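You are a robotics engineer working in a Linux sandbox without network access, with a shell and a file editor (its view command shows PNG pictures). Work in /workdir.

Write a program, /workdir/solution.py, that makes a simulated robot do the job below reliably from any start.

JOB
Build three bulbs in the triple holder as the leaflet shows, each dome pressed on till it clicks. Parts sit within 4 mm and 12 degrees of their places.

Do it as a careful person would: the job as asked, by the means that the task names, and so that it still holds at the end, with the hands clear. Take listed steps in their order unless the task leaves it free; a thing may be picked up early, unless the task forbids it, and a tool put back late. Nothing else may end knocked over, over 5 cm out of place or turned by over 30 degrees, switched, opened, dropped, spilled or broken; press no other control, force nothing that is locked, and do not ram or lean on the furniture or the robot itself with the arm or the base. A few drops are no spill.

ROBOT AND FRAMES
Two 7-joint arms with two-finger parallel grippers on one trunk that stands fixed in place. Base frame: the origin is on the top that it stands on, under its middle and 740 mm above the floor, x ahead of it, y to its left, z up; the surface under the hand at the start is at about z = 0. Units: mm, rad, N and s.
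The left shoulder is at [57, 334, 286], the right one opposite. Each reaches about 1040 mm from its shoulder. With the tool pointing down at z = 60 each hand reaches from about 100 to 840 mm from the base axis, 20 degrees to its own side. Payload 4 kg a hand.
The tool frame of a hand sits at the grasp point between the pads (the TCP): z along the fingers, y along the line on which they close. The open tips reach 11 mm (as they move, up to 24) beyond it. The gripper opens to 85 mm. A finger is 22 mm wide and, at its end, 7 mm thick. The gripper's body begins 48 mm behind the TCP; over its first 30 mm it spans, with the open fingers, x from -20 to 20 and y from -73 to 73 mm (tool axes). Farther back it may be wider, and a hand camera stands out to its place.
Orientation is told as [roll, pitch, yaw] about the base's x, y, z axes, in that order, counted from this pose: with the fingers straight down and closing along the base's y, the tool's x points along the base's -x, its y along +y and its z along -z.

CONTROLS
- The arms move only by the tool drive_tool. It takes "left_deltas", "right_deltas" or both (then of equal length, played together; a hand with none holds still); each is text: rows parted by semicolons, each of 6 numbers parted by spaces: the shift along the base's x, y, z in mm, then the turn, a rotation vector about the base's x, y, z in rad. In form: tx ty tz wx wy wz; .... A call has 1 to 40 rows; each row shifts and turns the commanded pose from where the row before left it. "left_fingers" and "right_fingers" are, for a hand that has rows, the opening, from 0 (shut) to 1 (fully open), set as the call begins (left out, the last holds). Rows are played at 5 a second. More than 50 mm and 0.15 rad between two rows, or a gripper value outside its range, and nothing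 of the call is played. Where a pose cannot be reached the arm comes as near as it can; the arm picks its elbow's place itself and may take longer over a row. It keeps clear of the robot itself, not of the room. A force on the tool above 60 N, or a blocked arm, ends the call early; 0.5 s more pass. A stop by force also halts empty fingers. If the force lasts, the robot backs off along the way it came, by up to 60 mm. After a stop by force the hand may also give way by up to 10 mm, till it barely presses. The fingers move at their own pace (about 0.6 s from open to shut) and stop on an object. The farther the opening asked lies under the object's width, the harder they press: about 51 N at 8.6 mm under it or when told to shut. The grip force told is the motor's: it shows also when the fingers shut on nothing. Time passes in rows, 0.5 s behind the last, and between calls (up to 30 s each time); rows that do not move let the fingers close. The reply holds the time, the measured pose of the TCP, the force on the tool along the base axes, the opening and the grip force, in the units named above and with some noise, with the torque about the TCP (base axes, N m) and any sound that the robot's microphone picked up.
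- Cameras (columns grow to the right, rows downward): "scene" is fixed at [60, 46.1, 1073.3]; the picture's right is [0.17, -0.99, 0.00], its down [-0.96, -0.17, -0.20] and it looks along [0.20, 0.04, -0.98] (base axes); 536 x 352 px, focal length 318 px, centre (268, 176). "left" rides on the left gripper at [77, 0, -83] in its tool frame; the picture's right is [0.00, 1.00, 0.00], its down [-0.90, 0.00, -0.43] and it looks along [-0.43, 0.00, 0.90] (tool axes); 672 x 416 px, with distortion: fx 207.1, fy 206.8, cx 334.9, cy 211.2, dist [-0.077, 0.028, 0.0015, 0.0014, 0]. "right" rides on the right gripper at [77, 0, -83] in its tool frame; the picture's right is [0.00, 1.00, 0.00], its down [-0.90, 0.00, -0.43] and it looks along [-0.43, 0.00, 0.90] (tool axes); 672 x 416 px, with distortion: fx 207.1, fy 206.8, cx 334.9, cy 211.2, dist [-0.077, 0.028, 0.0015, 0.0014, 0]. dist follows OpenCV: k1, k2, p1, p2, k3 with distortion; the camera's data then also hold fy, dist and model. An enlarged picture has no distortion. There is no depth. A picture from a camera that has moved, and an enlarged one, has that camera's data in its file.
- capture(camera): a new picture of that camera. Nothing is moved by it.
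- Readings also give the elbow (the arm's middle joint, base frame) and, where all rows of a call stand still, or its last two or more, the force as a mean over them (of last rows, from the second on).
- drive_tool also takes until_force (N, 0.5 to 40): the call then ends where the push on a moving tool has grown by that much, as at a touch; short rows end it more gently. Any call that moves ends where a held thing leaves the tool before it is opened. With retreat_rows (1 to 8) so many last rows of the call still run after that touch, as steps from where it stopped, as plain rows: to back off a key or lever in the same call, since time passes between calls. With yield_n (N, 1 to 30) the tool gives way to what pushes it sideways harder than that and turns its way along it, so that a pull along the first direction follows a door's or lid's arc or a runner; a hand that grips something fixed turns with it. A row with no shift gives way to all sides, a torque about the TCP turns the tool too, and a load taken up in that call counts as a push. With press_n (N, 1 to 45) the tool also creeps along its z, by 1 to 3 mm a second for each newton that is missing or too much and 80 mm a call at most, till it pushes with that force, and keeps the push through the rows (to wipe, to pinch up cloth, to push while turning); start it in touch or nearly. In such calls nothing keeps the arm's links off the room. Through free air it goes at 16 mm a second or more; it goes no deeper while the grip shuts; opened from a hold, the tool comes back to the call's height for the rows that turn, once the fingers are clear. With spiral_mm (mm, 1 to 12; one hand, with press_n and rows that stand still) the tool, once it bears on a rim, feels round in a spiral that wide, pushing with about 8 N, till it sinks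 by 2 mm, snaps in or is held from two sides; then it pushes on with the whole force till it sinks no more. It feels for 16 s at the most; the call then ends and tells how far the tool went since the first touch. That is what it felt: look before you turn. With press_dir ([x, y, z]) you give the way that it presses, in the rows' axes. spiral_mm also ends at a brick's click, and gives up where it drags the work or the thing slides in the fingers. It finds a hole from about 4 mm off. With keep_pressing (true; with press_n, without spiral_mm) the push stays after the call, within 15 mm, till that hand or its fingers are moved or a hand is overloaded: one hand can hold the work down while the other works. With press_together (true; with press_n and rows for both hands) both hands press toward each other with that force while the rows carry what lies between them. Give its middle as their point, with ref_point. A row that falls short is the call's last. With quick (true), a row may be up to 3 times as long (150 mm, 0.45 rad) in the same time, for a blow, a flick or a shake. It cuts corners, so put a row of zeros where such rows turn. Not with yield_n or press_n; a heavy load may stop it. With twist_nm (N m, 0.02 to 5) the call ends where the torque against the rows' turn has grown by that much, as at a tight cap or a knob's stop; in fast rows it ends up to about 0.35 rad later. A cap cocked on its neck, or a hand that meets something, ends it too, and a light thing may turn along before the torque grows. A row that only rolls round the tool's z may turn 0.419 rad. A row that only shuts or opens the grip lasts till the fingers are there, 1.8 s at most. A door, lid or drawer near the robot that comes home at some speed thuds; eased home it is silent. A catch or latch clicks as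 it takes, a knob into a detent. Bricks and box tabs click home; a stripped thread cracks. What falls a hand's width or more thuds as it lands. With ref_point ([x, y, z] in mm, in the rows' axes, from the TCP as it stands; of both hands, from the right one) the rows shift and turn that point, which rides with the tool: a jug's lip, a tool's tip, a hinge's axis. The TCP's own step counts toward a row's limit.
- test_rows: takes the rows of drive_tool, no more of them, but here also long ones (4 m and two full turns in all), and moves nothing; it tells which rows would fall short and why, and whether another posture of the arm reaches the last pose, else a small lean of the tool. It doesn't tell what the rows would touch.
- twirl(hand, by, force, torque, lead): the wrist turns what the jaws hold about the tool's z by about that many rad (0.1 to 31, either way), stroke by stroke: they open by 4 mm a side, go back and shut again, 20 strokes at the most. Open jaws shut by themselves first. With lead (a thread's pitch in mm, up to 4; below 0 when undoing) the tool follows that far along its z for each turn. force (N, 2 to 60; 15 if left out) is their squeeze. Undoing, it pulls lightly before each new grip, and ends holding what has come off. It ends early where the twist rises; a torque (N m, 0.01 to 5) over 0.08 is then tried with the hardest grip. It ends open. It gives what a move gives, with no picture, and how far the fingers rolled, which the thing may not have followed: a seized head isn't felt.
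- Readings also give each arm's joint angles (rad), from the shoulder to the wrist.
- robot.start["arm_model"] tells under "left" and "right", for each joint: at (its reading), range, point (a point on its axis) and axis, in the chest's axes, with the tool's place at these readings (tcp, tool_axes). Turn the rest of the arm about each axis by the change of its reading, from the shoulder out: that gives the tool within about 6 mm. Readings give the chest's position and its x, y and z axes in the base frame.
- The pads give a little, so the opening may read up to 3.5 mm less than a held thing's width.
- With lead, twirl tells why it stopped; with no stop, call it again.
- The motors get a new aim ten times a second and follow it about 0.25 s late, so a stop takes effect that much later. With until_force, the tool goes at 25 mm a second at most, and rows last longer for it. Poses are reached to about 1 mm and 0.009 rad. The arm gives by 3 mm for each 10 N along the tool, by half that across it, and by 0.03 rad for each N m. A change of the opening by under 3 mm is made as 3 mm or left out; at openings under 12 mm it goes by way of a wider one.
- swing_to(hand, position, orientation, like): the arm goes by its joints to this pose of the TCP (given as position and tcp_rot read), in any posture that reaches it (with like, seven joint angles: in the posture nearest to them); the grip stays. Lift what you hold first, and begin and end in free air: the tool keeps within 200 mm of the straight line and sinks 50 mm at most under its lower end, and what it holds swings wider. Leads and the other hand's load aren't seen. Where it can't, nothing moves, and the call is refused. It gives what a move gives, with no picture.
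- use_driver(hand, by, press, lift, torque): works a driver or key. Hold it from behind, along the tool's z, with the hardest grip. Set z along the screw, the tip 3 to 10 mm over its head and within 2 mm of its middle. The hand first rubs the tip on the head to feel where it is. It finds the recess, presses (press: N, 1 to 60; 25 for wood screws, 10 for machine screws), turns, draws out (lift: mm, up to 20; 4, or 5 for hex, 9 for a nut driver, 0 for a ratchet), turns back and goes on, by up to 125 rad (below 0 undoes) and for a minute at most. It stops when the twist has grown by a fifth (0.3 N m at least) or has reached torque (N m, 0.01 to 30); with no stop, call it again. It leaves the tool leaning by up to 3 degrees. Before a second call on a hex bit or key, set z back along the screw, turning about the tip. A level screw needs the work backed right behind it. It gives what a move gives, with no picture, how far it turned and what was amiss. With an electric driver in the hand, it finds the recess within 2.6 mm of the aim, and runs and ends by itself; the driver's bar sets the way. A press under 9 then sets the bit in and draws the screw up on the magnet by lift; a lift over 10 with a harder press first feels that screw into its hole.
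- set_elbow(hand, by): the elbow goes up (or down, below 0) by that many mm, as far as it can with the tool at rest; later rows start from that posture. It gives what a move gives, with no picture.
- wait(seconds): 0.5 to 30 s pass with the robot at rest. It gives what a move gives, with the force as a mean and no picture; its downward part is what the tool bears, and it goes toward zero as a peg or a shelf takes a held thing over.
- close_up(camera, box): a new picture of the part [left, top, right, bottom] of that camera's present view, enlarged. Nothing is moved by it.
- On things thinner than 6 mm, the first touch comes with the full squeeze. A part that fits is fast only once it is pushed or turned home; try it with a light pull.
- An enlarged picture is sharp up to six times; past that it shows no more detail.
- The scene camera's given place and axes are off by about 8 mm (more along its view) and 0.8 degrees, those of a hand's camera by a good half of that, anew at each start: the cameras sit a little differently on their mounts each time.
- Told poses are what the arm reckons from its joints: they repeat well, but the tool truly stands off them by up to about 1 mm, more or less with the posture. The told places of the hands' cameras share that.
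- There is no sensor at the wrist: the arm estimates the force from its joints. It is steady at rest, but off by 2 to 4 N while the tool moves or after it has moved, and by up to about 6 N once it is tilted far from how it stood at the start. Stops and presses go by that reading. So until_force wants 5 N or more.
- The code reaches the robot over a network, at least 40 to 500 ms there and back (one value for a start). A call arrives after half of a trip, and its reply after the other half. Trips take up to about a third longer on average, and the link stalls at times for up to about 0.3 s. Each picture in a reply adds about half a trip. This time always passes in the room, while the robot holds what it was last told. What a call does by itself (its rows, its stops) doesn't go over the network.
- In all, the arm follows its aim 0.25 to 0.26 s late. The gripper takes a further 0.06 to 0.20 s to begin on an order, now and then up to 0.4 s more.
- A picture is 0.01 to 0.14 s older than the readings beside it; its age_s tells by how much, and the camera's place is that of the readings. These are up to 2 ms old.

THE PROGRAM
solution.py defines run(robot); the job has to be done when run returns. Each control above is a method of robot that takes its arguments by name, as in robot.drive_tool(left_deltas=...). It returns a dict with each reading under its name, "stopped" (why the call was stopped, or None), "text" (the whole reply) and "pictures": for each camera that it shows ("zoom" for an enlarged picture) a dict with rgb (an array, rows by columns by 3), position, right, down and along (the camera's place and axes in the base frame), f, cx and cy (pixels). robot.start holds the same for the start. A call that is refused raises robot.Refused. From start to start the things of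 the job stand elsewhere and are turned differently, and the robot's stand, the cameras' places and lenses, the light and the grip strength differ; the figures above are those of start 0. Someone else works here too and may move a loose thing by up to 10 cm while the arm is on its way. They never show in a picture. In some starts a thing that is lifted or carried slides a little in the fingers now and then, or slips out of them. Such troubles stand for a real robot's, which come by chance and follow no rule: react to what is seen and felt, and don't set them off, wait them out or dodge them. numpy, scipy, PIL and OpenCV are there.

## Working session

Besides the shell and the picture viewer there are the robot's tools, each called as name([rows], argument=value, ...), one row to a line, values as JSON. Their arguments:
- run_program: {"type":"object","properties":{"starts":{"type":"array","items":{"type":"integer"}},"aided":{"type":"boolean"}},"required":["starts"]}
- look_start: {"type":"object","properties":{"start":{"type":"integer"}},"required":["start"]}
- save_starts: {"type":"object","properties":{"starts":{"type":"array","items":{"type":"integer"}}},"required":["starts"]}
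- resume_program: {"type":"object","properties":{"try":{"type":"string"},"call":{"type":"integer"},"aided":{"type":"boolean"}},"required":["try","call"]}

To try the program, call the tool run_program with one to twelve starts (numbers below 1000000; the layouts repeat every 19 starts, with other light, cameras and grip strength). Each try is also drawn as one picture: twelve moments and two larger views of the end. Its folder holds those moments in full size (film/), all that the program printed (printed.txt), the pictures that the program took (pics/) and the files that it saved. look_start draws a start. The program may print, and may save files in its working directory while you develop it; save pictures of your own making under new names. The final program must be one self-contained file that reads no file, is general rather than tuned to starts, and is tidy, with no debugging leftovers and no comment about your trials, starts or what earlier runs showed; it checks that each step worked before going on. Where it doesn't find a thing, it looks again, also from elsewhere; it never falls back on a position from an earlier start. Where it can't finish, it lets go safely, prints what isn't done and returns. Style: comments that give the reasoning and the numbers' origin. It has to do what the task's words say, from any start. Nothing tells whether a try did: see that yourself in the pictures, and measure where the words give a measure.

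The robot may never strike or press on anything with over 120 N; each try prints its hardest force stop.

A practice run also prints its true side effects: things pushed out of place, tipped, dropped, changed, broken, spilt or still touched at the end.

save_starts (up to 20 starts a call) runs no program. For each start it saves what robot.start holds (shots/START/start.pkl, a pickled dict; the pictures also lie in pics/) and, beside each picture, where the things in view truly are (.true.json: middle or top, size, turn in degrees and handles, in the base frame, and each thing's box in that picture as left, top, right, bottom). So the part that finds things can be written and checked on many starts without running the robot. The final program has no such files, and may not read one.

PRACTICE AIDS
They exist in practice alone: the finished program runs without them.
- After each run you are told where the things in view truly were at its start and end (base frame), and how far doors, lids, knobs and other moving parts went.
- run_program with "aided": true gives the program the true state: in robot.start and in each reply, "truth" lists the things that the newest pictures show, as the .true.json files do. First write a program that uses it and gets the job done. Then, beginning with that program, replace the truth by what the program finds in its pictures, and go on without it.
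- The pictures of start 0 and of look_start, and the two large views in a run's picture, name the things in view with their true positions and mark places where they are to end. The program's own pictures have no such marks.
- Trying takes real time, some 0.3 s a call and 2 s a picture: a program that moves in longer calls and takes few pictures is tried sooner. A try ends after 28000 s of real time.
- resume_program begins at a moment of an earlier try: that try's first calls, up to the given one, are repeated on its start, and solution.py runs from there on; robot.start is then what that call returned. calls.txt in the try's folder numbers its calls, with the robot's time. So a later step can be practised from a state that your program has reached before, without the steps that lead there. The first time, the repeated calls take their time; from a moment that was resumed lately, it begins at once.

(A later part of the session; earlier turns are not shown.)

run_program(starts=[28,29,38,39,40,41,42,43])

```text
start 28: the program ran to its end; ended at 378 s after 267 calls; force stops 0; side effects: none; picture: runs/026_start28/film.png
truly, at the start (base frame, mm): bulb housing middle [237.0, -101.0, 35.0], turned 102.0 degrees; lamp driver middle [320.0, -354.0, 19.0], turned 143.0 degrees; diode plate middle [408.0, -460.0, 8.0], turned -122.0 degrees; bulb housing middle [378.0, -57.0, 35.0], turned 127.0 degrees; lamp driver middle [670.0, -245.0, 19.0], turned -144.0 degrees; diode plate middle [662.0, -100.0, 8.0], turned 66.0 degrees; bulb housing middle [333.0, 57.0, 35.0], turned -73.0 degrees; lamp driver middle [572.0, -134.0, 19.0], turned -77.0 degrees; diode plate middle [533.0, -522.0, 8.0], turned 105.0 degrees; bulb dome middle [310.0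, -268.0, 16.0], turned 175.0 degrees; bulb dome middle [236.0, 94.0, 16.0], turned -118.0 degrees; bulb dome middle [119.0, 163.0, 16.0], turned -28.0 degrees; leaflet middle [492.0, 154.0, 133.0], turned -39.0 degrees; driver board block middle [495.0, -354.0, 9.0], turned -45.0 degrees
truly, at the end (base frame, mm): bulb housing middle [162.0, -82.0, 19.0], turned 102.0 degrees; lamp driver middle [320.0, -354.0, 19.0], turned 143.0 degrees; diode plate middle [408.0, -460.0, 8.0], turned -122.0 degrees; bulb housing middle [399.0, -187.0, 59.0], turned 135.0 degrees; lamp driver middle [670.0, -245.0, 19.0], turned -144.0 degrees; diode plate middle [662.0, -100.0, 8.0], turned 66.0 degrees; bulb housing middle [336.0, -124.0, 59.0], turned -45.0 degrees; lamp driver middle [572.0, -134.0, 19.0], turned -77.0 degrees; diode plate middle [533.0, -522.0, 8.0], turned 105.0 degrees; bulb dome middle [310.0, -268.0, 16.0], turned 175.0 degrees; bulb dome middle [236.0, 94.0, 16.0], turned -118.0 degrees; bulb dome middle [119.0, 163.0, 16.0], turned -28.0 degrees; leaflet middle [492.0, 154.0, 133.0], turned -39.0 degrees
129 Trying again: the fingers did not get a housing.
153 Trying again: no way to take a housing.
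168 Trying again: no way to take a housing.
256 Trying again: no way to take a housing.
267 Trying again: no way to take a housing.
276 Trying again: no way to take a housing.
286 Trying again: no way to take a housing.
296 Trying again: no way to take a housing.
306 Trying again: no way to take a housing.
315 Trying again: no way to take a housing.
324 Trying again: no way to take a housing.
334 Trying again: no way to take a housing.
344 Trying again: no way to take a housing.
354 Trying again: no way to take a housing.
364 Stopped: no way to take a housing. Not fitted: 1 of the housings, 3 of the drivers, 3 of the diode plates, 3 of the domes.
filled [1, 1, 0] views 75 calls 132 cpu 69 wall 357

start 29: the program ran to its end; ended at 1038 s after 586 calls; force stops 0; side effects: none; picture: runs/026_start29/film.png
truly, at the start (base frame, mm): bulb housing middle [82.0, 194.0, 35.0], turned 109.0 degrees; lamp driver middle [483.0, -365.0, 19.0], turned 2.0 degrees; diode plate middle [202.0, -134.0, 8.0], turned -142.0 degrees; bulb housing middle [346.0, 157.0, 35.0], turned 96.0 degrees; lamp driver middle [208.0, -485.0, 19.0], turned -18.0 degrees; diode plate middle [379.0, -453.0, 8.0], turned 53.0 degrees; bulb housing middle [233.0, 36.0, 35.0], turned -179.0 degrees; lamp driver middle [375.0, -295.0, 19.0], turned 60.0 degrees; diode plate middle [415.0, -204.0, 8.0], turned 152.0 degrees; bulb dome middle [509.0, 173.0, 16.0], turned 56.0 degrees; bulb dome middle [445.0, -2.0, 16.0], turned 179.0 degrees; bulb dome middle [362.0, 444.0, 16.0], turned -6.0 degrees; leaflet middle [603.0, -150.0, 133.0], turned -90.0 degrees; housing board middle [260.0, 220.0, 11.0], turned -90.0 degrees
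truly, at the end (base frame, mm): bulb housing middle [300.0, 15.0, 59.0], turned 90.0 degrees; diode plate middle [300.0, 14.0, 98.0], turned -141.0 degrees; bulb housing middle [300.0, -75.0, 59.0], turned 90.0 degrees; bulb housing middle [300.0, -165.0, 59.0], turned -90.0 degrees; bulb dome middle [300.0, -75.0, 104.0], turned 26.0 degrees; bulb dome middle [300.0, -165.0, 104.0], turned 154.0 degrees; bulb dome middle [300.0, 15.0, 104.0], turned -66.0 degrees; driver board block middle [250.0, -350.0, 9.0], turned -90.0 degrees
215 Trying again: a housing has moved.
1031 All three bulbs are built.
filled [4, 4, 4] views 100 calls 383 cpu 46 wall 737

start 38: the program ran to its end; ended at 640 s after 446 calls; force stops 0; side effects: none; picture: runs/026_start38/film.png
truly, at the start (base frame, mm): bulb housing middle [440.0, 64.0, 35.0], turned 79.0 degrees; lamp driver middle [440.0, -289.0, 19.0], turned -134.0 degrees; diode plate middle [450.0, -43.0, 8.0], turned -94.0 degrees; bulb housing middle [138.0, 12.0, 35.0], turned -98.0 degrees; lamp driver middle [467.0, -334.0, 19.0], turned -51.0 degrees; diode plate middle [367.0, -245.0, 8.0], turned -12.0 degrees; bulb housing middle [521.0, 177.0, 35.0], turned -133.0 degrees; lamp driver middle [185.0, -191.0, 19.0], turned 170.0 degrees; diode plate middle [438.0, -236.0, 8.0], turned 152.0 degrees; bulb dome middle [406.0, -130.0, 16.0], turned 134.0 degrees; bulb dome middle [428.0, 140.0, 16.0], turned -179.0 degrees; bulb dome middle [439.0, 335.0, 16.0], turned 93.0 degrees; leaflet middle [601.0, -101.0, 133.0], turned -91.0 degrees; housing board middle [260.0, 220.0, 11.0], turned -90.0 degrees; driver board block middle [250.0, -350.0, 9.0], turned -90.0 degrees
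truly, at the end (base frame, mm): bulb housing middle [300.0, -75.0, 59.0], turned 91.0 degrees; diode plate middle [300.0, 15.0, 98.0], turned -93.0 degrees; bulb housing middle [300.0, -165.0, 59.0], turned -90.0 degrees; bulb housing middle [300.0, 15.0, 59.0], turned 89.0 degrees; bulb dome middle [300.0, -165.0, 104.0], turned 134.0 degrees; bulb dome middle [300.0, -75.0, 104.0], turned -180.0 degrees; bulb dome middle [300.0, 15.0, 104.0], turned 32.0 degrees; driver board block middle [250.0, -350.0, 9.0], turned -90.0 degrees
634 All three bulbs are built.
filled [4, 4, 4] views 77 calls 296 cpu 30 wall 507

start 39: the program ran to its end; ended at 766 s after 493 calls; force stops 0; side effects: none; picture: runs/026_start39/film.png
truly, at the start (base frame, mm): bulb housing middle [400.0, 0.0, 35.0], turned -109.0 degrees; lamp driver middle [501.0, -496.0, 19.0], turned -33.0 degrees; diode plate middle [391.0, -251.0, 8.0], turned 105.0 degrees; bulb housing middle [52.0, 132.0, 35.0], turned 32.0 degrees; lamp driver middle [345.0, -398.0, 19.0], turned 173.0 degrees; diode plate middle [395.0, -336.0, 8.0], turned 154.0 degrees; bulb housing middle [165.0, -236.0, 35.0], turned -46.0 degrees; lamp driver middle [334.0, -546.0, 19.0], turned 46.0 degrees; diode plate middle [131.0, -651.0, 8.0], turned 38.0 degrees; bulb dome middle [426.0, -106.0, 16.0], turned 19.0 degrees; bulb dome middle [202.0, -118.0, 16.0], turned 94.0 degrees; bulb dome middle [489.0, 58.0, 16.0], turned -146.0 degrees; leaflet middle [611.0, -235.0, 133.0], turned -96.0 degrees; housing board middle [260.0, 70.0, 11.0], turned -90.0 degrees; driver board block middle [250.0, -500.0, 9.0], turned -90.0 degrees
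truly, at the end (base frame, mm): bulb housing middle [300.0, -225.0, 59.0], turned -90.0 degrees; diode plate middle [299.0, -135.0, 98.0], turned 135.0 degrees; bulb housing middle [300.0, -135.0, 59.0], turned -90.0 degrees; bulb housing middle [300.0, -315.0, 59.0], turned -89.0 degrees; bulb dome middle [300.0, -225.0, 104.0], turned 20.0 degrees; bulb dome middle [300.0, -315.0, 104.0], turned 4.0 degrees; bulb dome middle [300.0, -135.0, 104.0], turned 155.0 degrees; driver board block middle [250.0, -500.0, 9.0], turned -90.0 degrees
759 All three bulbs are built.
filled [4, 4, 4] views 83 calls 329 cpu 35 wall 577

start 40: the program ran to its end; ended at 698 s after 480 calls; force stops 0; side effects: none; picture: runs/026_start40/film.png
truly, at the start (base frame, mm): bulb housing middle [310.0, 2.0, 35.0], turned -120.0 degrees; lamp driver middle [395.0, -189.0, 19.0], turned 12.0 degrees; diode plate middle [454.0, -289.0, 8.0], turned -146.0 degrees; bulb housing middle [177.0, 21.0, 35.0], turned 93.0 degrees; diode plate middle [515.0, -414.0, 8.0], turned -128.0 degrees; bulb housing middle [452.0, 129.0, 35.0], turned 21.0 degrees; lamp driver middle [212.0, -200.0, 19.0], turned -28.0 degrees; diode plate middle [483.0, -513.0, 8.0], turned 96.0 degrees; bulb dome middle [140.0, -139.0, 16.0], turned 12.0 degrees; bulb dome middle [399.0, -60.0, 16.0], turned 37.0 degrees; bulb dome middle [358.0, 179.0, 16.0], turned -132.0 degrees; leaflet middle [609.0, -116.0, 133.0], turned -90.0 degrees; housing board middle [260.0, 120.0, 11.0], turned -90.0 degrees; driver board block middle [250.0, -450.0, 9.0], turned -90.0 degrees
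truly, at the end (base frame, mm): bulb housing middle [300.0, -265.0, 59.0], turned -91.0 degrees; bulb housing middle [300.0, -175.0, 59.0], turned 89.0 degrees; bulb housing middle [300.0, -85.0, 59.0], turned 91.0 degrees; bulb dome middle [300.0, -265.0, 104.0], turned 71.0 degrees; bulb dome middle [300.0, -175.0, 104.0], turned 37.0 degrees; bulb dome middle [300.0, -85.0, 104.0], turned -161.0 degrees; driver board block middle [250.0, -450.0, 9.0], turned -90.0 degrees
686 All three bulbs are built.
filled [4, 4, 4] views 80 calls 322 cpu 32 wall 535

start 41: the program ran to its end; ended at 755 s after 509 calls; force stops 0; side effects: none; picture: runs/026_start41/film.png
truly, at the start (base frame, mm): bulb housing middle [322.0, 115.0, 35.0], turned -149.0 degrees; lamp driver middle [362.0, -178.0, 19.0], turned 25.0 degrees; diode plate middle [289.0, -551.0, 8.0], turned -122.0 degrees; bulb housing middle [301.0, -17.0, 35.0], turned -121.0 degrees; lamp driver middle [175.0, -168.0, 19.0], turned 163.0 degrees; diode plate middle [368.0, -380.0, 8.0], turned 11.0 degrees; bulb housing middle [90.0, -130.0, 35.0], turned -99.0 degrees; lamp driver middle [389.0, -513.0, 19.0], turned 178.0 degrees; diode plate middle [130.0, -639.0, 8.0], turned 142.0 degrees; bulb dome middle [379.0, 225.0, 16.0], turned -44.0 degrees; bulb dome middle [289.0, 244.0, 16.0], turned 108.0 degrees; bulb dome middle [68.0, 100.0, 16.0], turned -35.0 degrees; leaflet middle [538.0, -178.0, 133.0], turned -92.0 degrees; housing board middle [210.0, 70.0, 11.0], turned -90.0 degrees
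truly, at the end (base frame, mm): bulb housing middle [250.0, -135.0, 59.0], turned -90.0 degrees; bulb housing middle [250.0, -224.0, 59.0], turned -90.0 degrees; bulb housing middle [250.0, -315.0, 59.0], turned -91.0 degrees; bulb dome middle [250.0, -224.0, 104.0], turned -44.0 degrees; bulb dome middle [250.0, -135.0, 104.0], turned 79.0 degrees; bulb dome middle [250.0, -315.0, 104.0], turned 177.0 degrees; driver board block middle [200.0, -500.0, 9.0], turned -90.0 degrees
748 All three bulbs are built.
filled [4, 4, 4] views 83 calls 343 cpu 36 wall 592

start 42: the program ran to its end; ended at 112 s after 75 calls; force stops 0; side effects: none; picture: runs/026_start42/film.png
truly, at the start (base frame, mm): bulb housing middle [86.0, 131.0, 35.0], turned -51.0 degrees; lamp driver middle [168.0, -272.0, 19.0], turned 132.0 degrees; diode plate middle [449.0, -274.0, 8.0], turned -143.0 degrees; bulb housing middle [195.0, 20.0, 35.0], turned -34.0 degrees; lamp driver middle [356.0, -514.0, 19.0], turned -44.0 degrees; diode plate middle [414.0, -185.0, 8.0], turned 20.0 degrees; bulb housing middle [196.0, -120.0, 35.0], turned -46.0 degrees; lamp driver middle [429.0, -398.0, 19.0], turned 135.0 degrees; diode plate middle [416.0, -485.0, 8.0], turned 124.0 degrees; bulb dome middle [358.0, 250.0, 16.0], turned -24.0 degrees; bulb dome middle [423.0, 111.0, 16.0], turned -117.0 degrees; bulb dome middle [415.0, -74.0, 16.0], turned -19.0 degrees; leaflet middle [606.0, -87.0, 133.0], turned -89.0 degrees; housing board middle [260.0, 120.0, 11.0], turned -90.0 degrees; driver board block middle [250.0, -450.0, 9.0], turned -90.0 degrees
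truly, at the end (base frame, mm): bulb housing middle [86.0, 131.0, 35.0], turned -51.0 degrees; lamp driver middle [168.0, -272.0, 19.0], turned 132.0 degrees; diode plate middle [449.0, -274.0, 8.0], turned -143.0 degrees; bulb housing middle [195.0, 20.0, 35.0], turned -34.0 degrees; lamp driver middle [356.0, -514.0, 19.0], turned -44.0 degrees; diode plate middle [414.0, -185.0, 8.0], turned 20.0 degrees; bulb housing middle [196.0, -120.0, 35.0], turned -46.0 degrees; lamp driver middle [429.0, -398.0, 19.0], turned 135.0 degrees; diode plate middle [416.0, -485.0, 8.0], turned 124.0 degrees; bulb dome middle [358.0, 250.0, 16.0], turned -24.0 degrees; bulb dome middle [423.0, 111.0, 16.0], turned -117.0 degrees; bulb dome middle [415.0, -74.0, 16.0], turned -19.0 degrees; driver board block middle [250.0, -450.0, 9.0], turned -90.0 degrees
105 Stopped: the leaflet or the holder was not found. Not fitted: 3 of the housings, 3 of the drivers, 3 of the diode plates, 3 of the domes.
filled [0, 0, 0] views 18 calls 38 cpu 6 wall 89

start 43: the program ran to its end; ended at 720 s after 498 calls; force stops 1, the hardest at 60 N; side effects: none; picture: runs/026_start43/film.png
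truly, at the start (base frame, mm): bulb housing middle [482.0, 253.0, 35.0], turned 3.0 degrees; lamp driver middle [416.0, -355.0, 19.0], turned -82.0 degrees; diode plate middle [399.0, -116.0, 8.0], turned 102.0 degrees; bulb housing middle [232.0, -5.0, 35.0], turned 10.0 degrees; lamp driver middle [354.0, -468.0, 19.0], turned -12.0 degrees; diode plate middle [323.0, -307.0, 8.0], turned 160.0 degrees; bulb housing middle [130.0, -51.0, 35.0], turned 160.0 degrees; diode plate middle [108.0, -216.0, 8.0], turned -58.0 degrees; bulb dome middle [456.0, -195.0, 16.0], turned 84.0 degrees; bulb dome middle [445.0, -34.0, 16.0], turned -171.0 degrees; bulb dome middle [430.0, 421.0, 16.0], turned 86.0 degrees; leaflet middle [611.0, -189.0, 133.0], turned -92.0 degrees; housing board middle [260.0, 220.0, 11.0], turned -90.0 degrees; driver board block middle [250.0, -350.0, 9.0], turned -90.0 degrees
truly, at the end (base frame, mm): bulb housing middle [300.0, 15.0, 59.0], turned -90.0 degrees; bulb housing middle [300.0, -75.0, 59.0], turned 90.0 degrees; bulb housing middle [300.0, -165.0, 59.0], turned -89.0 degrees; bulb dome middle [300.0, -165.0, 104.0], turned 52.0 degrees; bulb dome middle [300.0, -75.0, 104.0], turned -172.0 degrees; bulb dome middle [300.0, 15.0, 104.0], turned 26.0 degrees; driver board block middle [250.0, -350.0, 9.0], turned -90.0 degrees
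268 Trying again: the right arm was stopped: stopped in row 1 (right hand): the force on the tool passed its limit at 60 N (the readings are from after the stop); the commanded pose is now the measured one.
714 All three bulbs are built.
filled [4, 4, 4] views 84 calls 330 cpu 36 wall 539
```

```bash
cd /workdir; cat tmp/lg.sh; cat tmp/off.py; tmp/lg.sh 026_start42 0 120 200 | grep -v "^ *[0-9.]* *\. " | head -80
```

```text
#!/bin/bash
# lg.sh RUN from to [width]: log between sim times
awk -v a=$2 -v b=$3 '{t=$1+0; if ($1 ~ /^[0-9]+\.[0-9]$/) cur=t} cur>=a && cur<=b' /workdir/runs/$1*/log.txt | sed -E 's/stopped in row ([0-9]+) \([a-z]+ hand\): the force on the tool changed.*told/TOUCH\1/; s/z\[0.0, 0.0, 1.0\]//g; s/  cpu0\.[0-9]//' | cut -c1-${4:-170}
import glob,pickle,json,types,time,sys,os
src=''.join(open(f).read() for f in sorted(glob.glob('/workdir/src/[a-z]_*.py')))
exec(compile(src,'/workdir/tmp/all.py','exec')); open('/workdir/tmp/all.py','w').write(src)
np.set_printoptions(precision=2,suppress=True,linewidth=170)
EXTRA={0:[('lamp driver',185,-191,170)],1:[('diode plate',131,-651,0)],5:[('lamp driver',111,-398,-18)],8:[('lamp driver',86,-419,-176)],15:[('lamp driver',122,-441,7),('housing board',205,159,-63)],17:[('diode plate',126,-470,0)]}
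def truth(s):
    s%=19; th={}
    for c in('scene','left','right'):
        for t in json.load(open(f'/workdir/shots/{s}/pics/000_{c}.true.json'))['things']: th[(t['name'],*t['centre'][:2])]=t['yaw']
    return [(*k,v) for k,v in th.items()]+EXTRA.get(s,[])
NAME={'housing':'bulb housing','driver':'lamp driver','diode plate':'diode plate','dome':'bulb dome'}
def rundir(s): return glob.glob(f'/workdir/runs/01[234]_start{s}')[0]
def load(f,room=None,fix=None):
    d=pickle.load(open(f,'rb'))
    rd=dict(d['readings']); rd['pictures']={'left':d['picture'],'right':d['picture']}
    link=Link(types.SimpleNamespace(start=rd),room or Room()); arm=[a for a in link.arms if a.side==d['side']][0]
    arm.cast=d['cast']; arm.fix=d['fix'] if fix is None else fix
    v=View(d['picture'],arm); v.d=d; return v
def overlay(v,sets,sc=1,col=(255,0,255),im=None):
    if im is None: im=cv2.resize(v.picture['rgb'],None,fx=sc,fy=sc,interpolation=cv2.INTER_CUBIC)[...,::-1].copy()
    for P in sets:
        P=P[v.depth(P)>5]
        if len(P)<3: continue
        uv=v.pixels(P); uv=uv[hull_of(uv)]
        cv2.polylines(im,[np.round(((uv+.5)*sc-.5)*16).astype(np.int32)],True,col,1,cv2.LINE_AA,4)
    return im
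def survey(s):
    room=Room(); R=rundir(s)
    V=[load(f,room) for f in sorted(glob.glob(R+'/start_*.pkl'))+sorted(glob.glob(R+'/sv*.pkl'))]
    for v in V: room.add_floor(v)
    return room,V
KN={k.name:k for k in KINDS}
def V(run,n):
    """view n of a job run (run = prefix like '015' or '016_start3')"""
    R=glob.glob(f'/workdir/runs/{run}*')[0] if '_' not in run else f'/workdir/runs/{run}'
    d=pickle.load(open(f'{R}/v{n:03d}.pkl','rb')); d['picture']['rgb']=cv2.imdecode(d['picture'].pop('png'),1)[...,::-1].copy()
    room=Room(); r=d['room']; room.outline=r['outline']; room.leaflet=r['leaflet'] and Solid(*r['leaflet']); room.boards=[Solid(*b) for b in r['boards']]
    room.holder=r['holder']; room.built=r['built']; room.parts=[Part(KN[k],p) for k,p in r['parts']]
    rd=dict(d['readings']); rd['pictures']={'left':d['picture'],'right':d['picture']}
    link=Link(types.SimpleNamespace(start=rd),room); arm=[a for a in link.arms if a.side==d['side']][0]
    arm.cast=d['cast']; arm.fix=d['fix']; arm.holder=d['holder']
    if d['held']: arm.held=Part(KN[d['held'][0]],d['held'][1])
    v=View(d['picture'],arm); v.d=d; v.room=room; v.n=n; return v
def tile(ims,cols,out='/workdir/tmp/m.png',sc=1):
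    ims=[cv2.resize(i,None,fx=sc,fy=sc,interpolation=cv2.INTER_AREA) for i in ims]
    H=max(i.shape[0] for i in ims); W=max(i.shape[1] for i in ims); M=np.zeros(((len(ims)+cols-1)//cols*H,cols*W,3),np.uint8)
    for k,i in enumerate(ims): M[k//cols*H:k//cols*H+i.shape[0],k%cols*W:k%cols*W+i.shape[1]]=i
    cv2.imwrite(out,M)
def bgr(v):
    im=v.picture['rgb'][...,::-1].copy(); cv2.putText(im,str(getattr(v,'n','')),(3,20),0,0.7,(0,255,255),2); return im
def marks(v,edges,pose,im,sc=1,col=(255,0,255)):
    for e in edges:
        pr=lambda p:v.pixels(apply(pose,p)); P,N=trace(e,pr,128)
        for uv,s in zip(pr(P),v.shows(pr(P))):
            if s: cv2.circle(im,tuple(np.round(((uv+.5)*sc-.5)*16).astype(int).tolist()),10,col,-1,cv2.LINE_AA,4)
    return im
    0.0 V0 left f 207
    0.0 V1 right f 207
   22.1 face [430.0, -480.0, 0.0] 420.00 (right)
   28.0   -> right
   28.0 V2 right f 207
   28.0 face [200.0, -560.0, 0.0] 420.00 (right)
   30.1   -> right
   30.1 V3 right f 207
   30.1 face [430.0, -180.0, 0.0] 420.00 (right)
   34.4   -> right
   34.4 V4 right f 207
   34.4 face [190.0, -130.0, 0.0] 420.00 (right)
   37.3   -> right
   37.3 V5 right f 207
   37.3 face [190.0, 130.0, 0.0] 420.00 (left)
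   48.9   -> left
   48.9 V6 left f 207
   48.9 face [430.0, 130.0, 0.0] 420.00 (left)
   51.2   -> left
   51.2 V7 left f 207
   51.2 face [330.0, 430.0, 0.0] 420.00 (left)
   53.5   -> left
   53.5 V8 left f 207
   53.5 face [560.0, -350.0, 0.0] 420.00 (right)
   60.8   -> right
   60.8 V9 right f 207
   60.8 face [320.0, -600.0, 0.0] 420.00 (right)
   63.5   -> right
   63.5 V10 right f 207
   63.5 face [320.0, -330.0, 0.0] 420.00 (right)
   66.4   -> right
   66.4 V11 right f 207
   66.4 face [100.0, -200.0, 0.0] 420.00 (right)
   72.5   -> right
   72.5 V12 right f 207
   72.5 face [320.0, -20.0, 0.0] 420.00 (right)
   76.0   -> right
   76.0 V13 right f 207
   76.0 face [100.0, 200.0, 0.0] 420.00 (left)
   91.2   -> left
   91.2 V14 left f 207
   91.2 face [320.0, 280.0, 0.0] 420.00 (left)
   93.6   -> left
   93.6 V15 left f 207
   93.6 face [560.0, 300.0, 0.0] 420.00 (left)
  101.0   -> left
  101.0 V16 left f 207
  101.0 face [200.0, 520.0, 0.0] 420.00 (left)
  105.2   -> left
  105.2 V17 left f 207
  105.2 PRINT Stopped: the leaflet or the holder was not found. Not fitted: 3 of the housings, 3 of the drivers, 3 of the diode plates, 3 of the domes.
```

```bash
cd /workdir && tmp/lg.sh 026_start43 235 290 220; echo; tmp/lg.sh 026_start28 95 175 220
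```

```text
  236.9     . drive l 11  [258.3, 345.0, 290.5] F [0.2, -0.4, -0.4] g 66.7 q3 -0.202 ez 693   
  239.8     . drive l 11  [215.8, 598.0, 411.0] F [0.0, -0.6, -0.9] g 66.7 q3 0.23 ez 707   
  242.6     . drive r 9  [286.1, -432.2, 131.5] F [1.6, -1.4, 0.1] g 66.7 q3 0.127 ez 701   
  242.6     -> right
  242.6   V32 right f 489
  242.6   V33 right f 207
  242.6   note_parts (V32, V33)
  242.6     -> None 
                    <driver [ 353.2 -468.4   32. ] yaw 168 zz 1.00 s0.85 t1.48 o1>
                    <driver [ 414.7 -355.    32. ] yaw 0 zz 1.00 s0.60 t0.44 o1>
                    <diode plate [ 322.2 -307.2    2. ] yaw 0 zz 1.00 s0.73 t0.55 o1>
                    <diode plate [ 107.  -216.6    2. ] yaw 0 zz 1.00 s0.87 t0.49 o1>
                    <dome [ 454.6 -195.6   11. ] yaw -0 zz 1.00 s0.60 t0.45 o1>
                    <dome [444.4 -34.5  11. ] yaw 0 zz 1.00 s0.92 t0.44 o1>
                    <diode plate [ 397.6 -116.2    2. ] yaw -0 zz 1.00 s0.84 t0.42 o1>
                    <driver [ 110.  -403.4   32. ] yaw 0 zz 1.00 s0.60 t0.35 o1>
                    <dome [430.  420.2  11. ] yaw -0 zz 1.00 s0.38 t0.28 o1> cpu0.2
  242.6   -> <driver [ 353.2 -468.4   32. ] yaw 168 zz 1.00 s0.85 t1.48 o1>
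  242.6 fetch <driver [ 353.2 -468.4   32. ] yaw 168 zz 1.00 s0.85 t1.48 o1> 0
  245.1   . drive r 3 {'fingers': 0.27} [286.3, -432.5, 131.7] F [0.5, -1.5, 0.6] g 22.9 q3 0.127 ez 701   
  247.3   . drive r 3  [353.0, -468.0, 94.9] F [-0.5, -0.9, -0.8] g 22.9 q3 0.044 ez 674   
  247.3   take <driver [ 353.2 -468.4   32. ] yaw 168 zz 1.00 s0.85 t1.48 o1> Pick(right h348 l0 w10.0)
  247.3     V34 right f 1233
  250.1     . drive r 9 {'until_force': 12} [352.0, -468.2, 54.3] F [0.5, -2.2, 2.1] g 22.9 q3 0.026 ez 654   
  251.8     . drive r 3 {'fingers': 0.0} [352.1, -468.3, 54.5] F [0.4, -2.3, 2.3] g 9.9 q3 0.026 ez 654   
  253.2     . drive r 3  [352.5, -468.2, 79.7] F [0.0, -1.4, -1.3] g 9.9 q3 0.033 ez 667   
  253.2   -> (right, 0)
  253.2 insert right 0
  255.9   . drive r 8  [325.9, -344.2, 121.3] F [1.3, -1.8, 0.2] g 9.9 q3 -0.243 ez 694   
  258.9   . drive r 8  [300.4, -221.3, 162.1] F [0.6, -1.2, -0.1] g 9.9 q3 -0.553 ez 702   
  258.9   V35 right f 428
  258.9   measure_held V35 <driver [ 0.6  0.1 22.5] yaw -180 zz -1.00 s1.00 t0.00 o1>
  258.9     -> (P[ 1.12 -0.5  54.49]h-179.9z[-0.0, -0.005, -1.0], 0.89)
  258.9   find_seat V35 right 0 arr(416, 672)
  258.9     -> P[ 299.45 -164.9     0.  ]h90.0
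  260.8   . drive r 2  [300.1, -165.2, 163.3] F [-0.3, -1.1, 0.7] g 9.9 q3 -0.581 ez 696   
  260.8   lower right P[ 300.23 -166.    111.49]h90.1z[-0.005, -0.0, -1.0] 94.50
  261.6     . drive r 1  [300.3, -167.1, 156.9] F [0.7, -0.9, 0.6] g 9.9 q3 -0.574 ez 695   
  262.5     . drive r 1  [300.4, -165.9, 154.7] F [0.7, -0.8, -0.2] g 9.9 q3 -0.571 ez 694   
  263.4     . drive r 1  [300.1, -166.3, 151.8] F [0.4, -1.6, -0.4] g 9.9 q3 -0.572 ez 694   
  266.9     . drive r 14 {'until_force': 10} [299.8, -166.1, 110.5] F [0.9, -1.6, -0.6] g 9.9 q3 -0.504 ez 682   
  266.9     -> True
  267.9   . drive r 3 {'fingers': 0.16} [299.9, -165.7, 113.4] F [0.1, -0.7, 0.9] g 18.8 q3 -0.499 ez 683 stopped in row 1 (right hand): the force on the tool passed its limit at 60 N (the readings are from after the sto
  267.9   !! the right arm was stopped: stopped in row 1 (right hand): the force on the tool passed its limit at 60 N (the readings are from after the stop); the commanded pose is now the measured one
  267.9 PRINT Trying again: the right arm was stopped: stopped in row 1 (right hand): the force on the tool passed its limit at 60 N (the readings are from after the stop); the commanded pose is now the measured one.
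  267.9 recover
  269.6   . drive r 5  [299.6, -165.6, 152.8] F [1.2, -0.8, -0.9] g 18.8 q3 -0.562 ez 695   
  269.6   face [299.9, -165.7, 0.0] 300 (right, left)
  272.2     . drive r 7  [208.9, -8.1, 286.6] F [-0.7, -1.1, -0.6] g 18.8 q3 -0.817 ez 698   
  275.3     . swing r 1  [209.0, -8.2, 286.1] F [0.9, -1.3, 0.4] g 18.8 q3 -0.047 ez 702   
  275.3     -> right
  275.3   V36 right f 207
  275.3   note_parts (V36)
  275.3     -> None 
                    <diode plate [ 322.2 -307.2    2. ] yaw 0 zz 1.00 s0.73 t0.55 o1>
                    <dome [444.6 -34.8  11. ] yaw 0 zz 1.00 s0.92 t0.39 o1>
                    <diode plate [ 107.  -216.6    2. ] yaw 0 zz 1.00 s0.87 t0.49 o1>
                    <dome [ 454.6 -195.6   11. ] yaw -0 zz 1.00 s0.60 t0.45 o1>
                    <driver [ 414.7 -355.    32. ] yaw 0 zz 1.00 s0.60 t0.44 o1>
                    <diode plate [ 397.6 -116.2    2. ] yaw -0 zz 1.00 s0.84 t0.42 o1>
                    <driver [ 110.  -403.4   32. ] yaw 0 zz 1.00 s0.60 t0.35 o1>
                    <dome [430.  420.2  11. ] yaw -0 zz 1.00 s0.38 t0.28 o1> cpu0.1
  275.3 finish 0
  275.3   face [300.226, -166.152, 94.5] 255 (right, left) 0
  278.4     . drive r 9  [261.8, -233.9, 171.6] F [0.2, 0.2, -1.3] g 18.8 q3 0.274 ez 707   
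  278.4     -> right
  278.4   V37 right f 602
  278.4   is_home V37 driver P[ 299.15 -165.28    0.  ]h90.0
  278.4     -> True
  278.4 next_pair driver
  278.4   -> (<driver [ 414.7 -355.    32. ] yaw 0 zz 1.00 s0.60 t0.44 o1>, 2)
  278.4 inspect <driver [ 414.7 -355.    32. ] yaw 0 zz 1.00 s0.60 t0.44 o1>
  278.4   face [414.667, -354.975, 32.0] 215.00
  281.6     . drive r 9  [337.9, -354.9, 132.4] F [-0.5, -1.2, -0.1] g 18.8 q3 0.649 ez 692   
  281.6     -> right
  281.6   V38 right f 492
  281.6   V39 right f 207
  281.6   note_parts (V38, V39)
  281.6     -> None 
                    <driver [ 415.  -355.1   32. ] yaw -82 zz 1.00 s0.85 t1.48 o1>
                    <dome [ 454.8 -195.5   11. ] yaw 0 zz 1.00 s0.68 t0.46 o1>
                    <diode plate [ 322.2 -307.2    2. ] yaw 0 zz 1.00 s0.73 t0.55 o1>
                    <diode plate [ 107.  -216.6    2. ] yaw 0 zz 1.00 s0.87 t0.49 o1>
                    <diode plate [ 397.6 -116.2    2. ] yaw -0 zz 1.00 s0.84 t0.42 o1>
                    <dome [444.6 -34.8  11. ] yaw 0 zz 1.00 s0.92 t0.39 o1>
                    <driver [ 110.  -403.4   32. ] yaw 0 zz 1.00 s0.60 t0.35 o1>
                    <dome [430.  420.2  11. ] yaw -0 zz 1.00 s0.38 t0.28 o1> cpu0.3
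  281.6   -> <driver [ 415.  -355.1   32. ] yaw -82 zz 1.00 s0.85 t1.48 o1>
  281.6 fetch <driver [ 415.  -355.1   32. ] yaw -82 zz 1.00 s0.85 t1.48 o1> 2
  283.8   . drive r 3 {'fingers': 0.27} [338.1, -354.8, 132.3] F [-0.6, -1.0, -0.3] g 22.9 q3 0.649 ez 692   
  287.1   . drive r 12  [415.0, -355.0, 94.2] F [-0.9, -0.5, 0.5] g 22.9 q3 0.909 ez 636   
  287.1   take <driver [ 415.  -355.1   32. ] yaw -82 zz 1.00 s0.85 t1.48 o1> Pick(right h-82 l0 w10.0)
  287.1     V40 right f 1233
  289.8     . drive r 9 {'until_force': 12} [414.5, -354.1, 53.3] F [1.6, -1.2, -0.2] g 22.9 q3 0.81 ez 615   

   95.1     . drive r 7  [353.3, -99.8, 189.3] F [0.3, -0.1, -0.8] g 85.2 q3 -0.093 ez 688   
   97.2     . drive r 7  [437.8, -117.4, 131.2] F [0.2, -0.2, -1.0] g 85.2 q3 0.129 ez 654   
   97.2     -> right
   97.2   V15 right f 410
   97.2   face [336.0, -120.0, 18.0] 215.00 (right) 1 fn
  100.4     . drive r 10  [404.5, -143.9, 132.0] F [0.6, -1.3, -1.5] g 85.2 q3 -0.18 ez 668   
  103.0     . drive r 10  [369.4, -170.7, 131.5] F [0.4, -0.2, -0.4] g 85.2 q3 -0.52 ez 673   
  105.9     . drive r 10  [336.0, -196.8, 133.1] F [1.2, -1.1, -0.6] g 85.2 q3 -0.906 ez 671   
  109.1     . swing r 1  [336.3, -197.3, 133.4] F [0.4, -1.9, -2.0] g 85.2 q3 -0.023 ez 690   
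  109.1     -> right
  109.1   V16 right f 217
  109.1   -> None [ 1.13 -0.77  5.44] [ 0.36  0.02 -0.3 ] P[ 335.3  -124.04    0.  ]h134.9 cpu1.2
  109.1 note_parts (V0, V1, V2, V3, V4, V5, V6, V7, V8)
  109.1   -> None 
                    <housing [378.1 -57.4  58. ] yaw 0 zz 1.00 s0.65 t0.45 o0>
                    <housing [333.   57.4  58. ] yaw -0 zz 1.00 s0.50 t0.42 o0>
                    <diode plate [ 532.8 -521.7    2. ] yaw -0 zz 1.00 s0.54 t0.40 o1>
                    <dome [235.2  93.7  11. ] yaw -0 zz 1.00 s0.50 t0.37 o1>
                    <dome [ 310.4 -268.6   11. ] yaw 0 zz 1.00 s0.54 t0.35 o1>
                    <dome [118.4 164.2  11. ] yaw 0 zz 1.00 s0.66 t0.34 o1>
                    <diode plate [ 407.7 -460.1    2. ] yaw -0 zz 1.00 s0.58 t0.33 o1>
                    <driver [ 321.4 -350.1   32. ] yaw 0 zz 1.00 s0.60 t0.33 o1>
                    <housing [ 236.8 -101.5   58. ] yaw 0 zz 1.00 s0.38 t0.31 o0>
                    <driver [ 568.8 -132.9   32. ] yaw 0 zz 1.00 s0.60 t0.25 o1>
                    <diode plate [662.6 -99.7   2. ] yaw -0 zz 1.00 s0.54 t0.18 o1>
                    <driver [ 667.5 -243.    32. ] yaw 0 zz 1.00 s0.60 t0.16 o1> cpu3.4
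  109.1 next_pair housing
  109.1   -> (<housing [ 236.8 -101.5   58. ] yaw 0 zz 1.00 s0.38 t0.31 o0>, 1)
  109.1 inspect <housing [ 236.8 -101.5   58. ] yaw 0 zz 1.00 s0.38 t0.31 o0>
  109.1   face [236.85, -101.5, 58.0] 215.00
  118.7     . drive r 5  [198.4, -168.1, 132.1] F [0.7, -1.2, -0.6] g 85.2 q3 -0.063 ez 705   
  118.7     -> right
  118.7   V17 right f 434
  118.7   V18 right f 207
  118.7   note_parts (V17, V18)
  118.7     -> None 
                    <housing [ 236.5 -101.2   58. ] yaw -0 zz 1.00 s0.81 t1.44 o0>
                    <housing [378.1 -57.4  58. ] yaw 0 zz 1.00 s0.65 t0.45 o0>
                    <housing [333.   57.4  58. ] yaw -0 zz 1.00 s0.50 t0.42 o0>
                    <diode plate [ 532.8 -521.7    2. ] yaw -0 zz 1.00 s0.54 t0.40 o1>
                    <dome [235.2  93.7  11. ] yaw -0 zz 1.00 s0.50 t0.37 o1>
                    <dome [ 310.  -268.3   11. ] yaw 0 zz 1.00 s0.57 t0.30 o1>
                    <dome [118.4 164.2  11. ] yaw 0 zz 1.00 s0.66 t0.34 o1>
                    <diode plate [ 407.7 -460.1    2. ] yaw -0 zz 1.00 s0.58 t0.33 o1>
                    <driver [ 321.4 -350.1   32. ] yaw 0 zz 1.00 s0.60 t0.33 o1>
                    <driver [ 568.8 -132.9   32. ] yaw 0 zz 1.00 s0.60 t0.25 o1>
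                    <diode plate [662.6 -99.7   2. ] yaw -0 zz 1.00 s0.54 t0.18 o1>
                    <driver [ 667.5 -243.    32. ] yaw 0 zz 1.00 s0.60 t0.16 o1> cpu0.2
  118.7   pocket V17 P[ 236.5  -101.17    0.  ]h-0.0
  118.7     -> P[ 236.5  -101.17    0.  ]h102.3
  118.7   -> <housing [ 236.5 -101.2   58. ] yaw 102 zz 1.00 s0.81 t1.44 o1>
  118.7 fetch <housing [ 236.5 -101.2   58. ] yaw 102 zz 1.00 s0.81 t1.44 o1> 1
  121.1   . drive r 3 {'fingers': 0.79} [198.7, -168.1, 132.0] F [0.7, -1.2, -0.7] g 67.2 q3 -0.063 ez 705   
  122.5   . drive r 3  [236.4, -100.7, 107.1] F [-0.6, -0.8, -0.8] g 67.2 q3 -0.005 ez 687   
  122.5   take <housing [ 236.5 -101.2   58. ] yaw 102 zz 1.00 s0.81 t1.44 o1> Pick(right h417 l0 w54.2)
  122.5     V19 right f 844
  125.1     . drive r 8 {'until_force': 12} [235.9, -101.7, 68.8] F [0.6, -0.3, 0.0] g 67.2 q3 0.002 ez 670   
  127.0     . drive r 3 {'fingers': 0.0} [235.8, -102.1, 68.8] F [0.1, -0.8, -0.6] g 0.0 q3 -0.009 ez 670   
  128.8     . drive r 3 {'fingers': 0.79} [235.8, -102.2, 68.9] F [-1.2, -0.4, 0.5] g 67.2 q3 -0.002 ez 670   
  128.8     !! the fingers did not get a housing
  128.8   !! the fingers did not get a housing
  128.8 PRINT Trying again: the fingers did not get a housing.
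  128.8 recover
  130.7   . drive r 5  [236.2, -102.1, 109.0] F [-0.4, -0.2, 0.1] g 67.2 q3 -0.009 ez 687   
  130.7   face [235.8, -102.2, 0.0] 300 (right, left)
  134.0     . drive r 11  [197.0, -169.3, 465.7] F [0.2, -2.2, -0.4] g 67.2 q3 0.021 ez 696   
  134.0     -> right
  134.0   V20 right f 207
  134.0   note_parts (V20)
  134.0     -> None 
                    <housing [378.9 -56.9  58. ] yaw -0 zz 1.00 s0.55 t0.36 o0>
                    <housing [333.   57.4  58. ] yaw -0 zz 1.00 s0.50 t0.42 o0>
                    <diode plate [ 532.8 -521.7    2. ] yaw -0 zz 1.00 s0.54 t0.40 o1>
                    <driver [ 568.7 -134.7   32. ] yaw 0 zz 1.00 s0.60 t0.30 o1>
                    <dome [235.2  93.7  11. ] yaw -0 zz 1.00 s0.50 t0.37 o1>
                    <driver [ 319.5 -352.1   32. ] yaw 0 zz 1.00 s0.60 t0.30 o1>
                    <dome [ 310.  -269.1   11. ] yaw 0 zz 1.00 s0.52 t0.29 o1>
                    <dome [118.2 164.1  11. ] yaw -0 zz 1.00 s0.53 t0.29 o1>
                    <diode plate [ 407.7 -460.1    2. ] yaw -0 zz 1.00 s0.58 t0.33 o1>
                    <dome [175.5 -74.1  11. ] yaw -0 zz 1.00 s0.31 t0.20 o1>
                    <diode plate [662.6 -99.7   2. ] yaw -0 zz 1.00 s0.54 t0.18 o1>
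                    <driver [ 667.5 -243.    32. ] yaw 0 zz 1.00 s0.60 t0.16 o1> cpu0.6
  134.0 next_pair housing
  134.0   search housing
  134.0     face [560.0, -350.0, 0.0] 360.00 (right)
  138.9       . drive r 12  [483.0, -349.5, 277.4] F [0.2, -1.5, -0.3] g 67.2 q3 0.581 ez 683   
  138.9       -> right
  138.9     V21 right f 207
  138.9     note_parts (V21)
  138.9       -> None 
                    <driver [ 571.7 -134.3   32. ] yaw 0 zz 1.00 s0.60 t0.35 o1>
                    <diode plate [ 532.8 -521.7    2. ] yaw -0 zz 1.00 s0.53 t0.34 o1>
                    <driver [ 324.7 -352.2   32. ] yaw 0 zz 1.00 s0.60 t0.29 o1>
                    <diode plate [662.6 -99.8   2. ] yaw -0 zz 1.00 s0.50 t0.28 o1> cpu0.3
  138.9     face [320.0, -600.0, 0.0] 360.00 (right)
  142.9       . drive r 9  [253.0, -562.8, 277.5] F [-0.5, 0.1, 0.0] g 67.2 q3 0.902 ez 707   
  146.2       . swing r 1  [252.7, -562.8, 277.2] F [-0.9, -1.2, -0.6] g 67.2 q3 0.056 ez 706   
  146.2       -> right
  146.2     V22 right f 207
  146.2     note_parts (V22)
  146.2       -> None 
                    <diode plate [ 407.7 -459.9    2. ] yaw 0 zz 1.00 s0.51 t0.34 o1>
                    <driver [ 318.1 -357.1   32. ] yaw 0 zz 1.00 s0.60 t0.30 o1>
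                    <dome [ 309.7 -265.1   11. ] yaw -0 zz 1.00 s0.66 t0.25 o1> cpu0.1
  146.2     face [320.0, -330.0, 0.0] 360.00 (right)
  149.1       . drive r 7  [242.8, -329.7, 277.1] F [-0.3, -0.5, -0.7] g 67.2 q3 -0.396 ez 688   
  149.1       -> right
  149.1     V23 right f 207
  149.1     note_parts (V23)
  149.1       -> None 
                    <housing [378.5 -54.7  58. ] yaw 0 zz 1.00 s0.78 t0.38 o0>
                    <diode plate [ 407.  -460.1    2. ] yaw 0 zz 1.00 s0.51 t0.37 o1>
                    <dome [ 309.5 -267.    11. ] yaw -0 zz 1.00 s0.34 t0.26 o1>
                    <housing [181.4 -70.8  26.6] yaw 24 zz 0.28 s0.51 t0.22 o0> cpu0.5
  149.1   -> (<housing [181.4 -70.8  26.6] yaw 24 zz 0.28 s0.51 t0.22 o0>, 2)  cpu1.3
  149.1 inspect <housing [181.4 -70.8  26.6] yaw 24 zz 0.28 s0.51 t0.22 o0>
  149.1   face [181.445, -70.769, 26.561] 215.00
  153.3     . drive r 9  [143.3, -137.1, 132.6] F [0.1, 0.1, -0.8] g 67.2 q3 -1.201 ez 693   
  153.3     -> right
  153.3   V24 right f 507
  153.3   V25 right f 207
  153.3   note_parts (V24, V25)
  153.3     -> None 
                    <housing [181.6 -72.   26.6] yaw 25 zz 0.28 s0.58 t1.01 o0>
                    <housing [333.   57.4  58. ] yaw -0 zz 1.00 s0.50 t0.42 o0>
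                    <housing [378.5 -54.7  58. ] yaw 0 zz 1.00 s0.78 t0.38 o0>
                    <dome [235.2  93.7  11. ] yaw -0 zz 1.00 s0.50 t0.37 o1>
                    <diode plate [ 407.  -460.1    2. ] yaw 0 zz 1.00 s0.51 t0.37 o1>
                    <driver [ 571.7 -134.3   32. ] yaw 0 zz 1.00 s0.60 t0.35 o1>
                    <diode plate [ 532.8 -521.7    2. ] yaw -0 zz 1.00 s0.53 t0.34 o1>
                    <driver [ 318.1 -357.1   32. ] yaw 0 zz 1.00 s0.60 t0.30 o1>
                    <dome [ 310.4 -268.7   11. ] yaw -0 zz 1.00 s0.57 t0.23 o1>
                    <dome [118.2 164.1  11. ] yaw -0 zz 1.00 s0.53 t0.29 o1>
                    <diode plate [662.6 -99.8   2. ] yaw -0 zz 1.00 s0.50 t0.28 o1>
                    <driver [ 667.5 -243.    32. ] yaw 0 zz 1.00 s0.60 t0.16 o1> cpu0.2
  153.3   -> <housing [181.6 -72.   26.6] yaw 25 zz 0.28 s0.58 t1.01 o0>
  153.3 fetch <housing [181.6 -72.   26.6] yaw 25 zz 0.28 s0.58 t1.01 o0> 2
  153.3   !! no way to take a housing
  153.3 PRINT Trying again: no way to take a housing.
  153.3 recover
  158.7   . drive r 5  [143.6, -136.9, 172.4] F [-0.7, -1.8, -0.6] g 67.2 q3 -1.583 ez 702   
  158.7   face [143.3, -137.1, 0.0] 300 (right, left)
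  161.4     . drive r 9  [181.0, -203.5, 217.4] F [-0.9, -1.0, 0.3] g 67.2 q3 -2.14 ez 612   
  161.4     -> right
  161.4   V26 right f 207
  161.4   note_parts (V26)
  161.4     -> None 
                    <housing [181.6 -72.   26.6] yaw 25 zz 0.28 s0.58 t1.01 o0>
                    <housing [380.2 -56.7  58. ] yaw 0 zz 1.00 s0.83 t0.37 o0>
                    <dome [ 310.9 -269.    11. ] yaw -0 zz 1.00 s0.59 t0.29 o1> cpu0.3
  161.4 next_pair housing
  161.4   -> (<housing [181.6 -72.   26.6] yaw 25 zz 0.28 s0.58 t1.01 o0>, 2)
  161.4 inspect <housing [181.6 -72.   26.6] yaw 25 zz 0.28 s0.58 t1.01 o0>
  161.4   face [181.615, -71.968, 26.561] 215.00
  163.9     . drive r 5  [181.7, -149.7, 132.2] F [-1.7, -0.3, 0.9] g 67.2 q3 -1.41 ez 665   
  168.3     . swing r 1  [181.3, -149.7, 132.2] F [-1.5, -1.0, -0.1] g 67.2 q3 -0.016 ez 704   
  168.3     -> right
  168.3   V27 right f 501
  168.3   V28 right f 207
  168.3   note_parts (V27, V28)
  168.3     -> None 
                    <housing [181.6 -71.8  26.6] yaw 24 zz 0.28 s0.52 t0.91 o0>
                    <housing [333.   57.4  58. ] yaw -0 zz 1.00 s0.50 t0.42 o0>
                    <dome [235.2  93.7  11. ] yaw -0 zz 1.00 s0.50 t0.37 o1>
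                    <diode plate [ 407.  -460.1    2. ] yaw 0 zz 1.00 s0.51 t0.37 o1>
                    <housing [380.2 -56.7  58. ] yaw 0 zz 1.00 s0.83 t0.37 o0>
                    <driver [ 571.7 -134.3   32. ] yaw 0 zz 1.00 s0.60 t0.35 o1>
                    <diode plate [ 532.8 -521.7    2. ] yaw -0 zz 1.00 s0.53 t0.34 o1>
                    <driver [ 318.1 -357.1   32. ] yaw 0 zz 1.00 s0.60 t0.30 o1>
                    <dome [ 310.9 -269.    11. ] yaw -0 zz 1.00 s0.59 t0.29 o1>
                    <dome [118.2 164.1  11. ] yaw -0 zz 1.00 s0.53 t0.29 o1>
                    <diode plate [662.6 -99.8   2. ] yaw -0 zz 1.00 s0.50 t0.28 o1>
                    <driver [ 667.5 -243.    32. ] yaw 0 zz 1.00 s0.60 t0.16 o1> cpu0.4
  168.3   -> <housing [181.6 -71.8  26.6] yaw 24 zz 0.28 s0.52 t0.91 o0>
  168.3 fetch <housing [181.6 -71.8  26.6] yaw 24 zz 0.28 s0.52 t0.91 o0> 2
  168.3   !! no way to take a housing
  168.3 PRINT Trying again: no way to take a housing.
  168.3 recover
  173.8   . drive r 5  [181.8, -149.4, 172.1] F [-0.9, -1.2, -0.6] g 67.2 q3 -0.023 ez 707   
  173.8   face [181.3, -149.7, 0.0] 300 (right, left)
```

```bash
cd /workdir && grep -h "'fingers': 0.16" runs/02[0-9]_*/log.txt | awk '{for(i=1;i<=NF;i++) if($i=="g") print $(i+1)}' | sort | uniq -c; grep -B2 -A1 "'fingers': 0.16" runs/026_start43/log.txt | cut -c1-150; grep -B2 -A1 "'fingers': 0.16" runs/026_start41/log.txt | cut -c1-150; grep -n "0.158" runs/026_start43/calls.txt | cut -c1-400; ls runs/026_start43 | head
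```

```text
      1 10.8
      1 12.8
      9 13.5
     25 13.6
     11 13.7
      4 13.9
      6 14.0
      4 14.1
      1 14.4
      1 18.8
  266.9     . drive r 14 {'until_force': 10} [299.8, -166.1, 110.5] F [0.9, -1.6, -0.6] g 9.9 q3 -0.504 ez 682   
  266.9     -> True  cpu0.0
  267.9   . drive r 3 {'fingers': 0.16} [299.9, -165.7, 113.4] F [0.1, -0.7, 0.9] g 18.8 q3 -0.499 ez 683 stopped in row 1 (right hand): the force on 
  267.9   !! the right arm was stopped: stopped in row 1 (right hand): the force on the tool passed its limit at 60 N (the readings are from after the
--
  313.1     . drive r 14 {'until_force': 10} [299.3, 14.8, 111.2] F [-0.1, -0.6, -1.5] g 9.9 q3 -0.658 ez 632   
  313.1     -> True  cpu0.0
  314.7   . drive r 3 {'fingers': 0.16} [299.5, 14.9, 111.4] F [0.1, -0.3, -1.7] g 13.9 q3 -0.658 ez 632   
  316.6   . drive r 6  [299.2, 14.9, 151.7] F [-0.4, -1.8, 0.1] g 13.9 q3 -0.707 ez 647   
--
  390.9     . drive l 14 {'until_force': 10} [300.6, -74.6, 111.2] F [0.8, 0.9, -0.1] g 9.9 q3 -0.457 ez 622   
  390.9     -> True  cpu0.0
  392.4   . drive l 3 {'fingers': 0.16} [300.7, -74.5, 111.2] F [0.3, -1.0, 0.3] g 13.9 q3 -0.454 ez 621   
  394.3   . drive l 6  [300.6, -74.2, 151.5] F [0.8, 0.8, -1.9] g 13.9 q3 -0.482 ez 636   
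  273.7     . drive l 13 {'until_force': 10} [250.8, -224.7, 112.5] F [-1.7, -1.7, 1.1] g 9.9 q3 -0.112 ez 569   
  273.7     -> True  cpu0.0
  275.6   . drive l 3 {'fingers': 0.16} [250.8, -224.7, 112.2] F [-1.0, -1.3, 0.8] g 13.5 q3 -0.112 ez 569   
  277.5   . drive l 6  [251.0, -225.0, 153.2] F [-0.9, -0.6, -0.8] g 13.5 q3 -0.119 ez 582   
--
  326.1     . drive l 14 {'until_force': 10} [250.6, -315.0, 111.0] F [-0.7, -1.5, 1.7] g 9.9 q3 -0.269 ez 487   
  326.1     -> True  cpu0.0
  327.6   . drive l 3 {'fingers': 0.16} [250.4, -314.9, 110.9] F [-0.7, -1.5, 1.8] g 13.5 q3 -0.269 ez 487   
  329.5   . drive l 6  [250.5, -315.1, 152.1] F [-1.8, -2.3, -0.5] g 13.5 q3 -0.271 ez 497   
--
  366.1     . drive r 14 {'until_force': 10} [249.7, -134.0, 111.8] F [-0.9, 2.6, -0.2] g 9.9 q3 -0.518 ez 686   
  366.1     -> True  cpu0.0
  367.6   . drive r 3 {'fingers': 0.16} [249.7, -134.0, 112.0] F [-0.9, 3.0, 0.5] g 13.5 q3 -0.52 ez 686   
  369.6   . drive r 6  [250.0, -134.3, 152.4] F [-1.4, 2.8, -2.7] g 13.5 q3 -0.586 ez 698   
calls.txt
film
film.png
log.txt
pics
printed.txt
solution.py
v000.pkl
v001.pkl
v002.pkl
```

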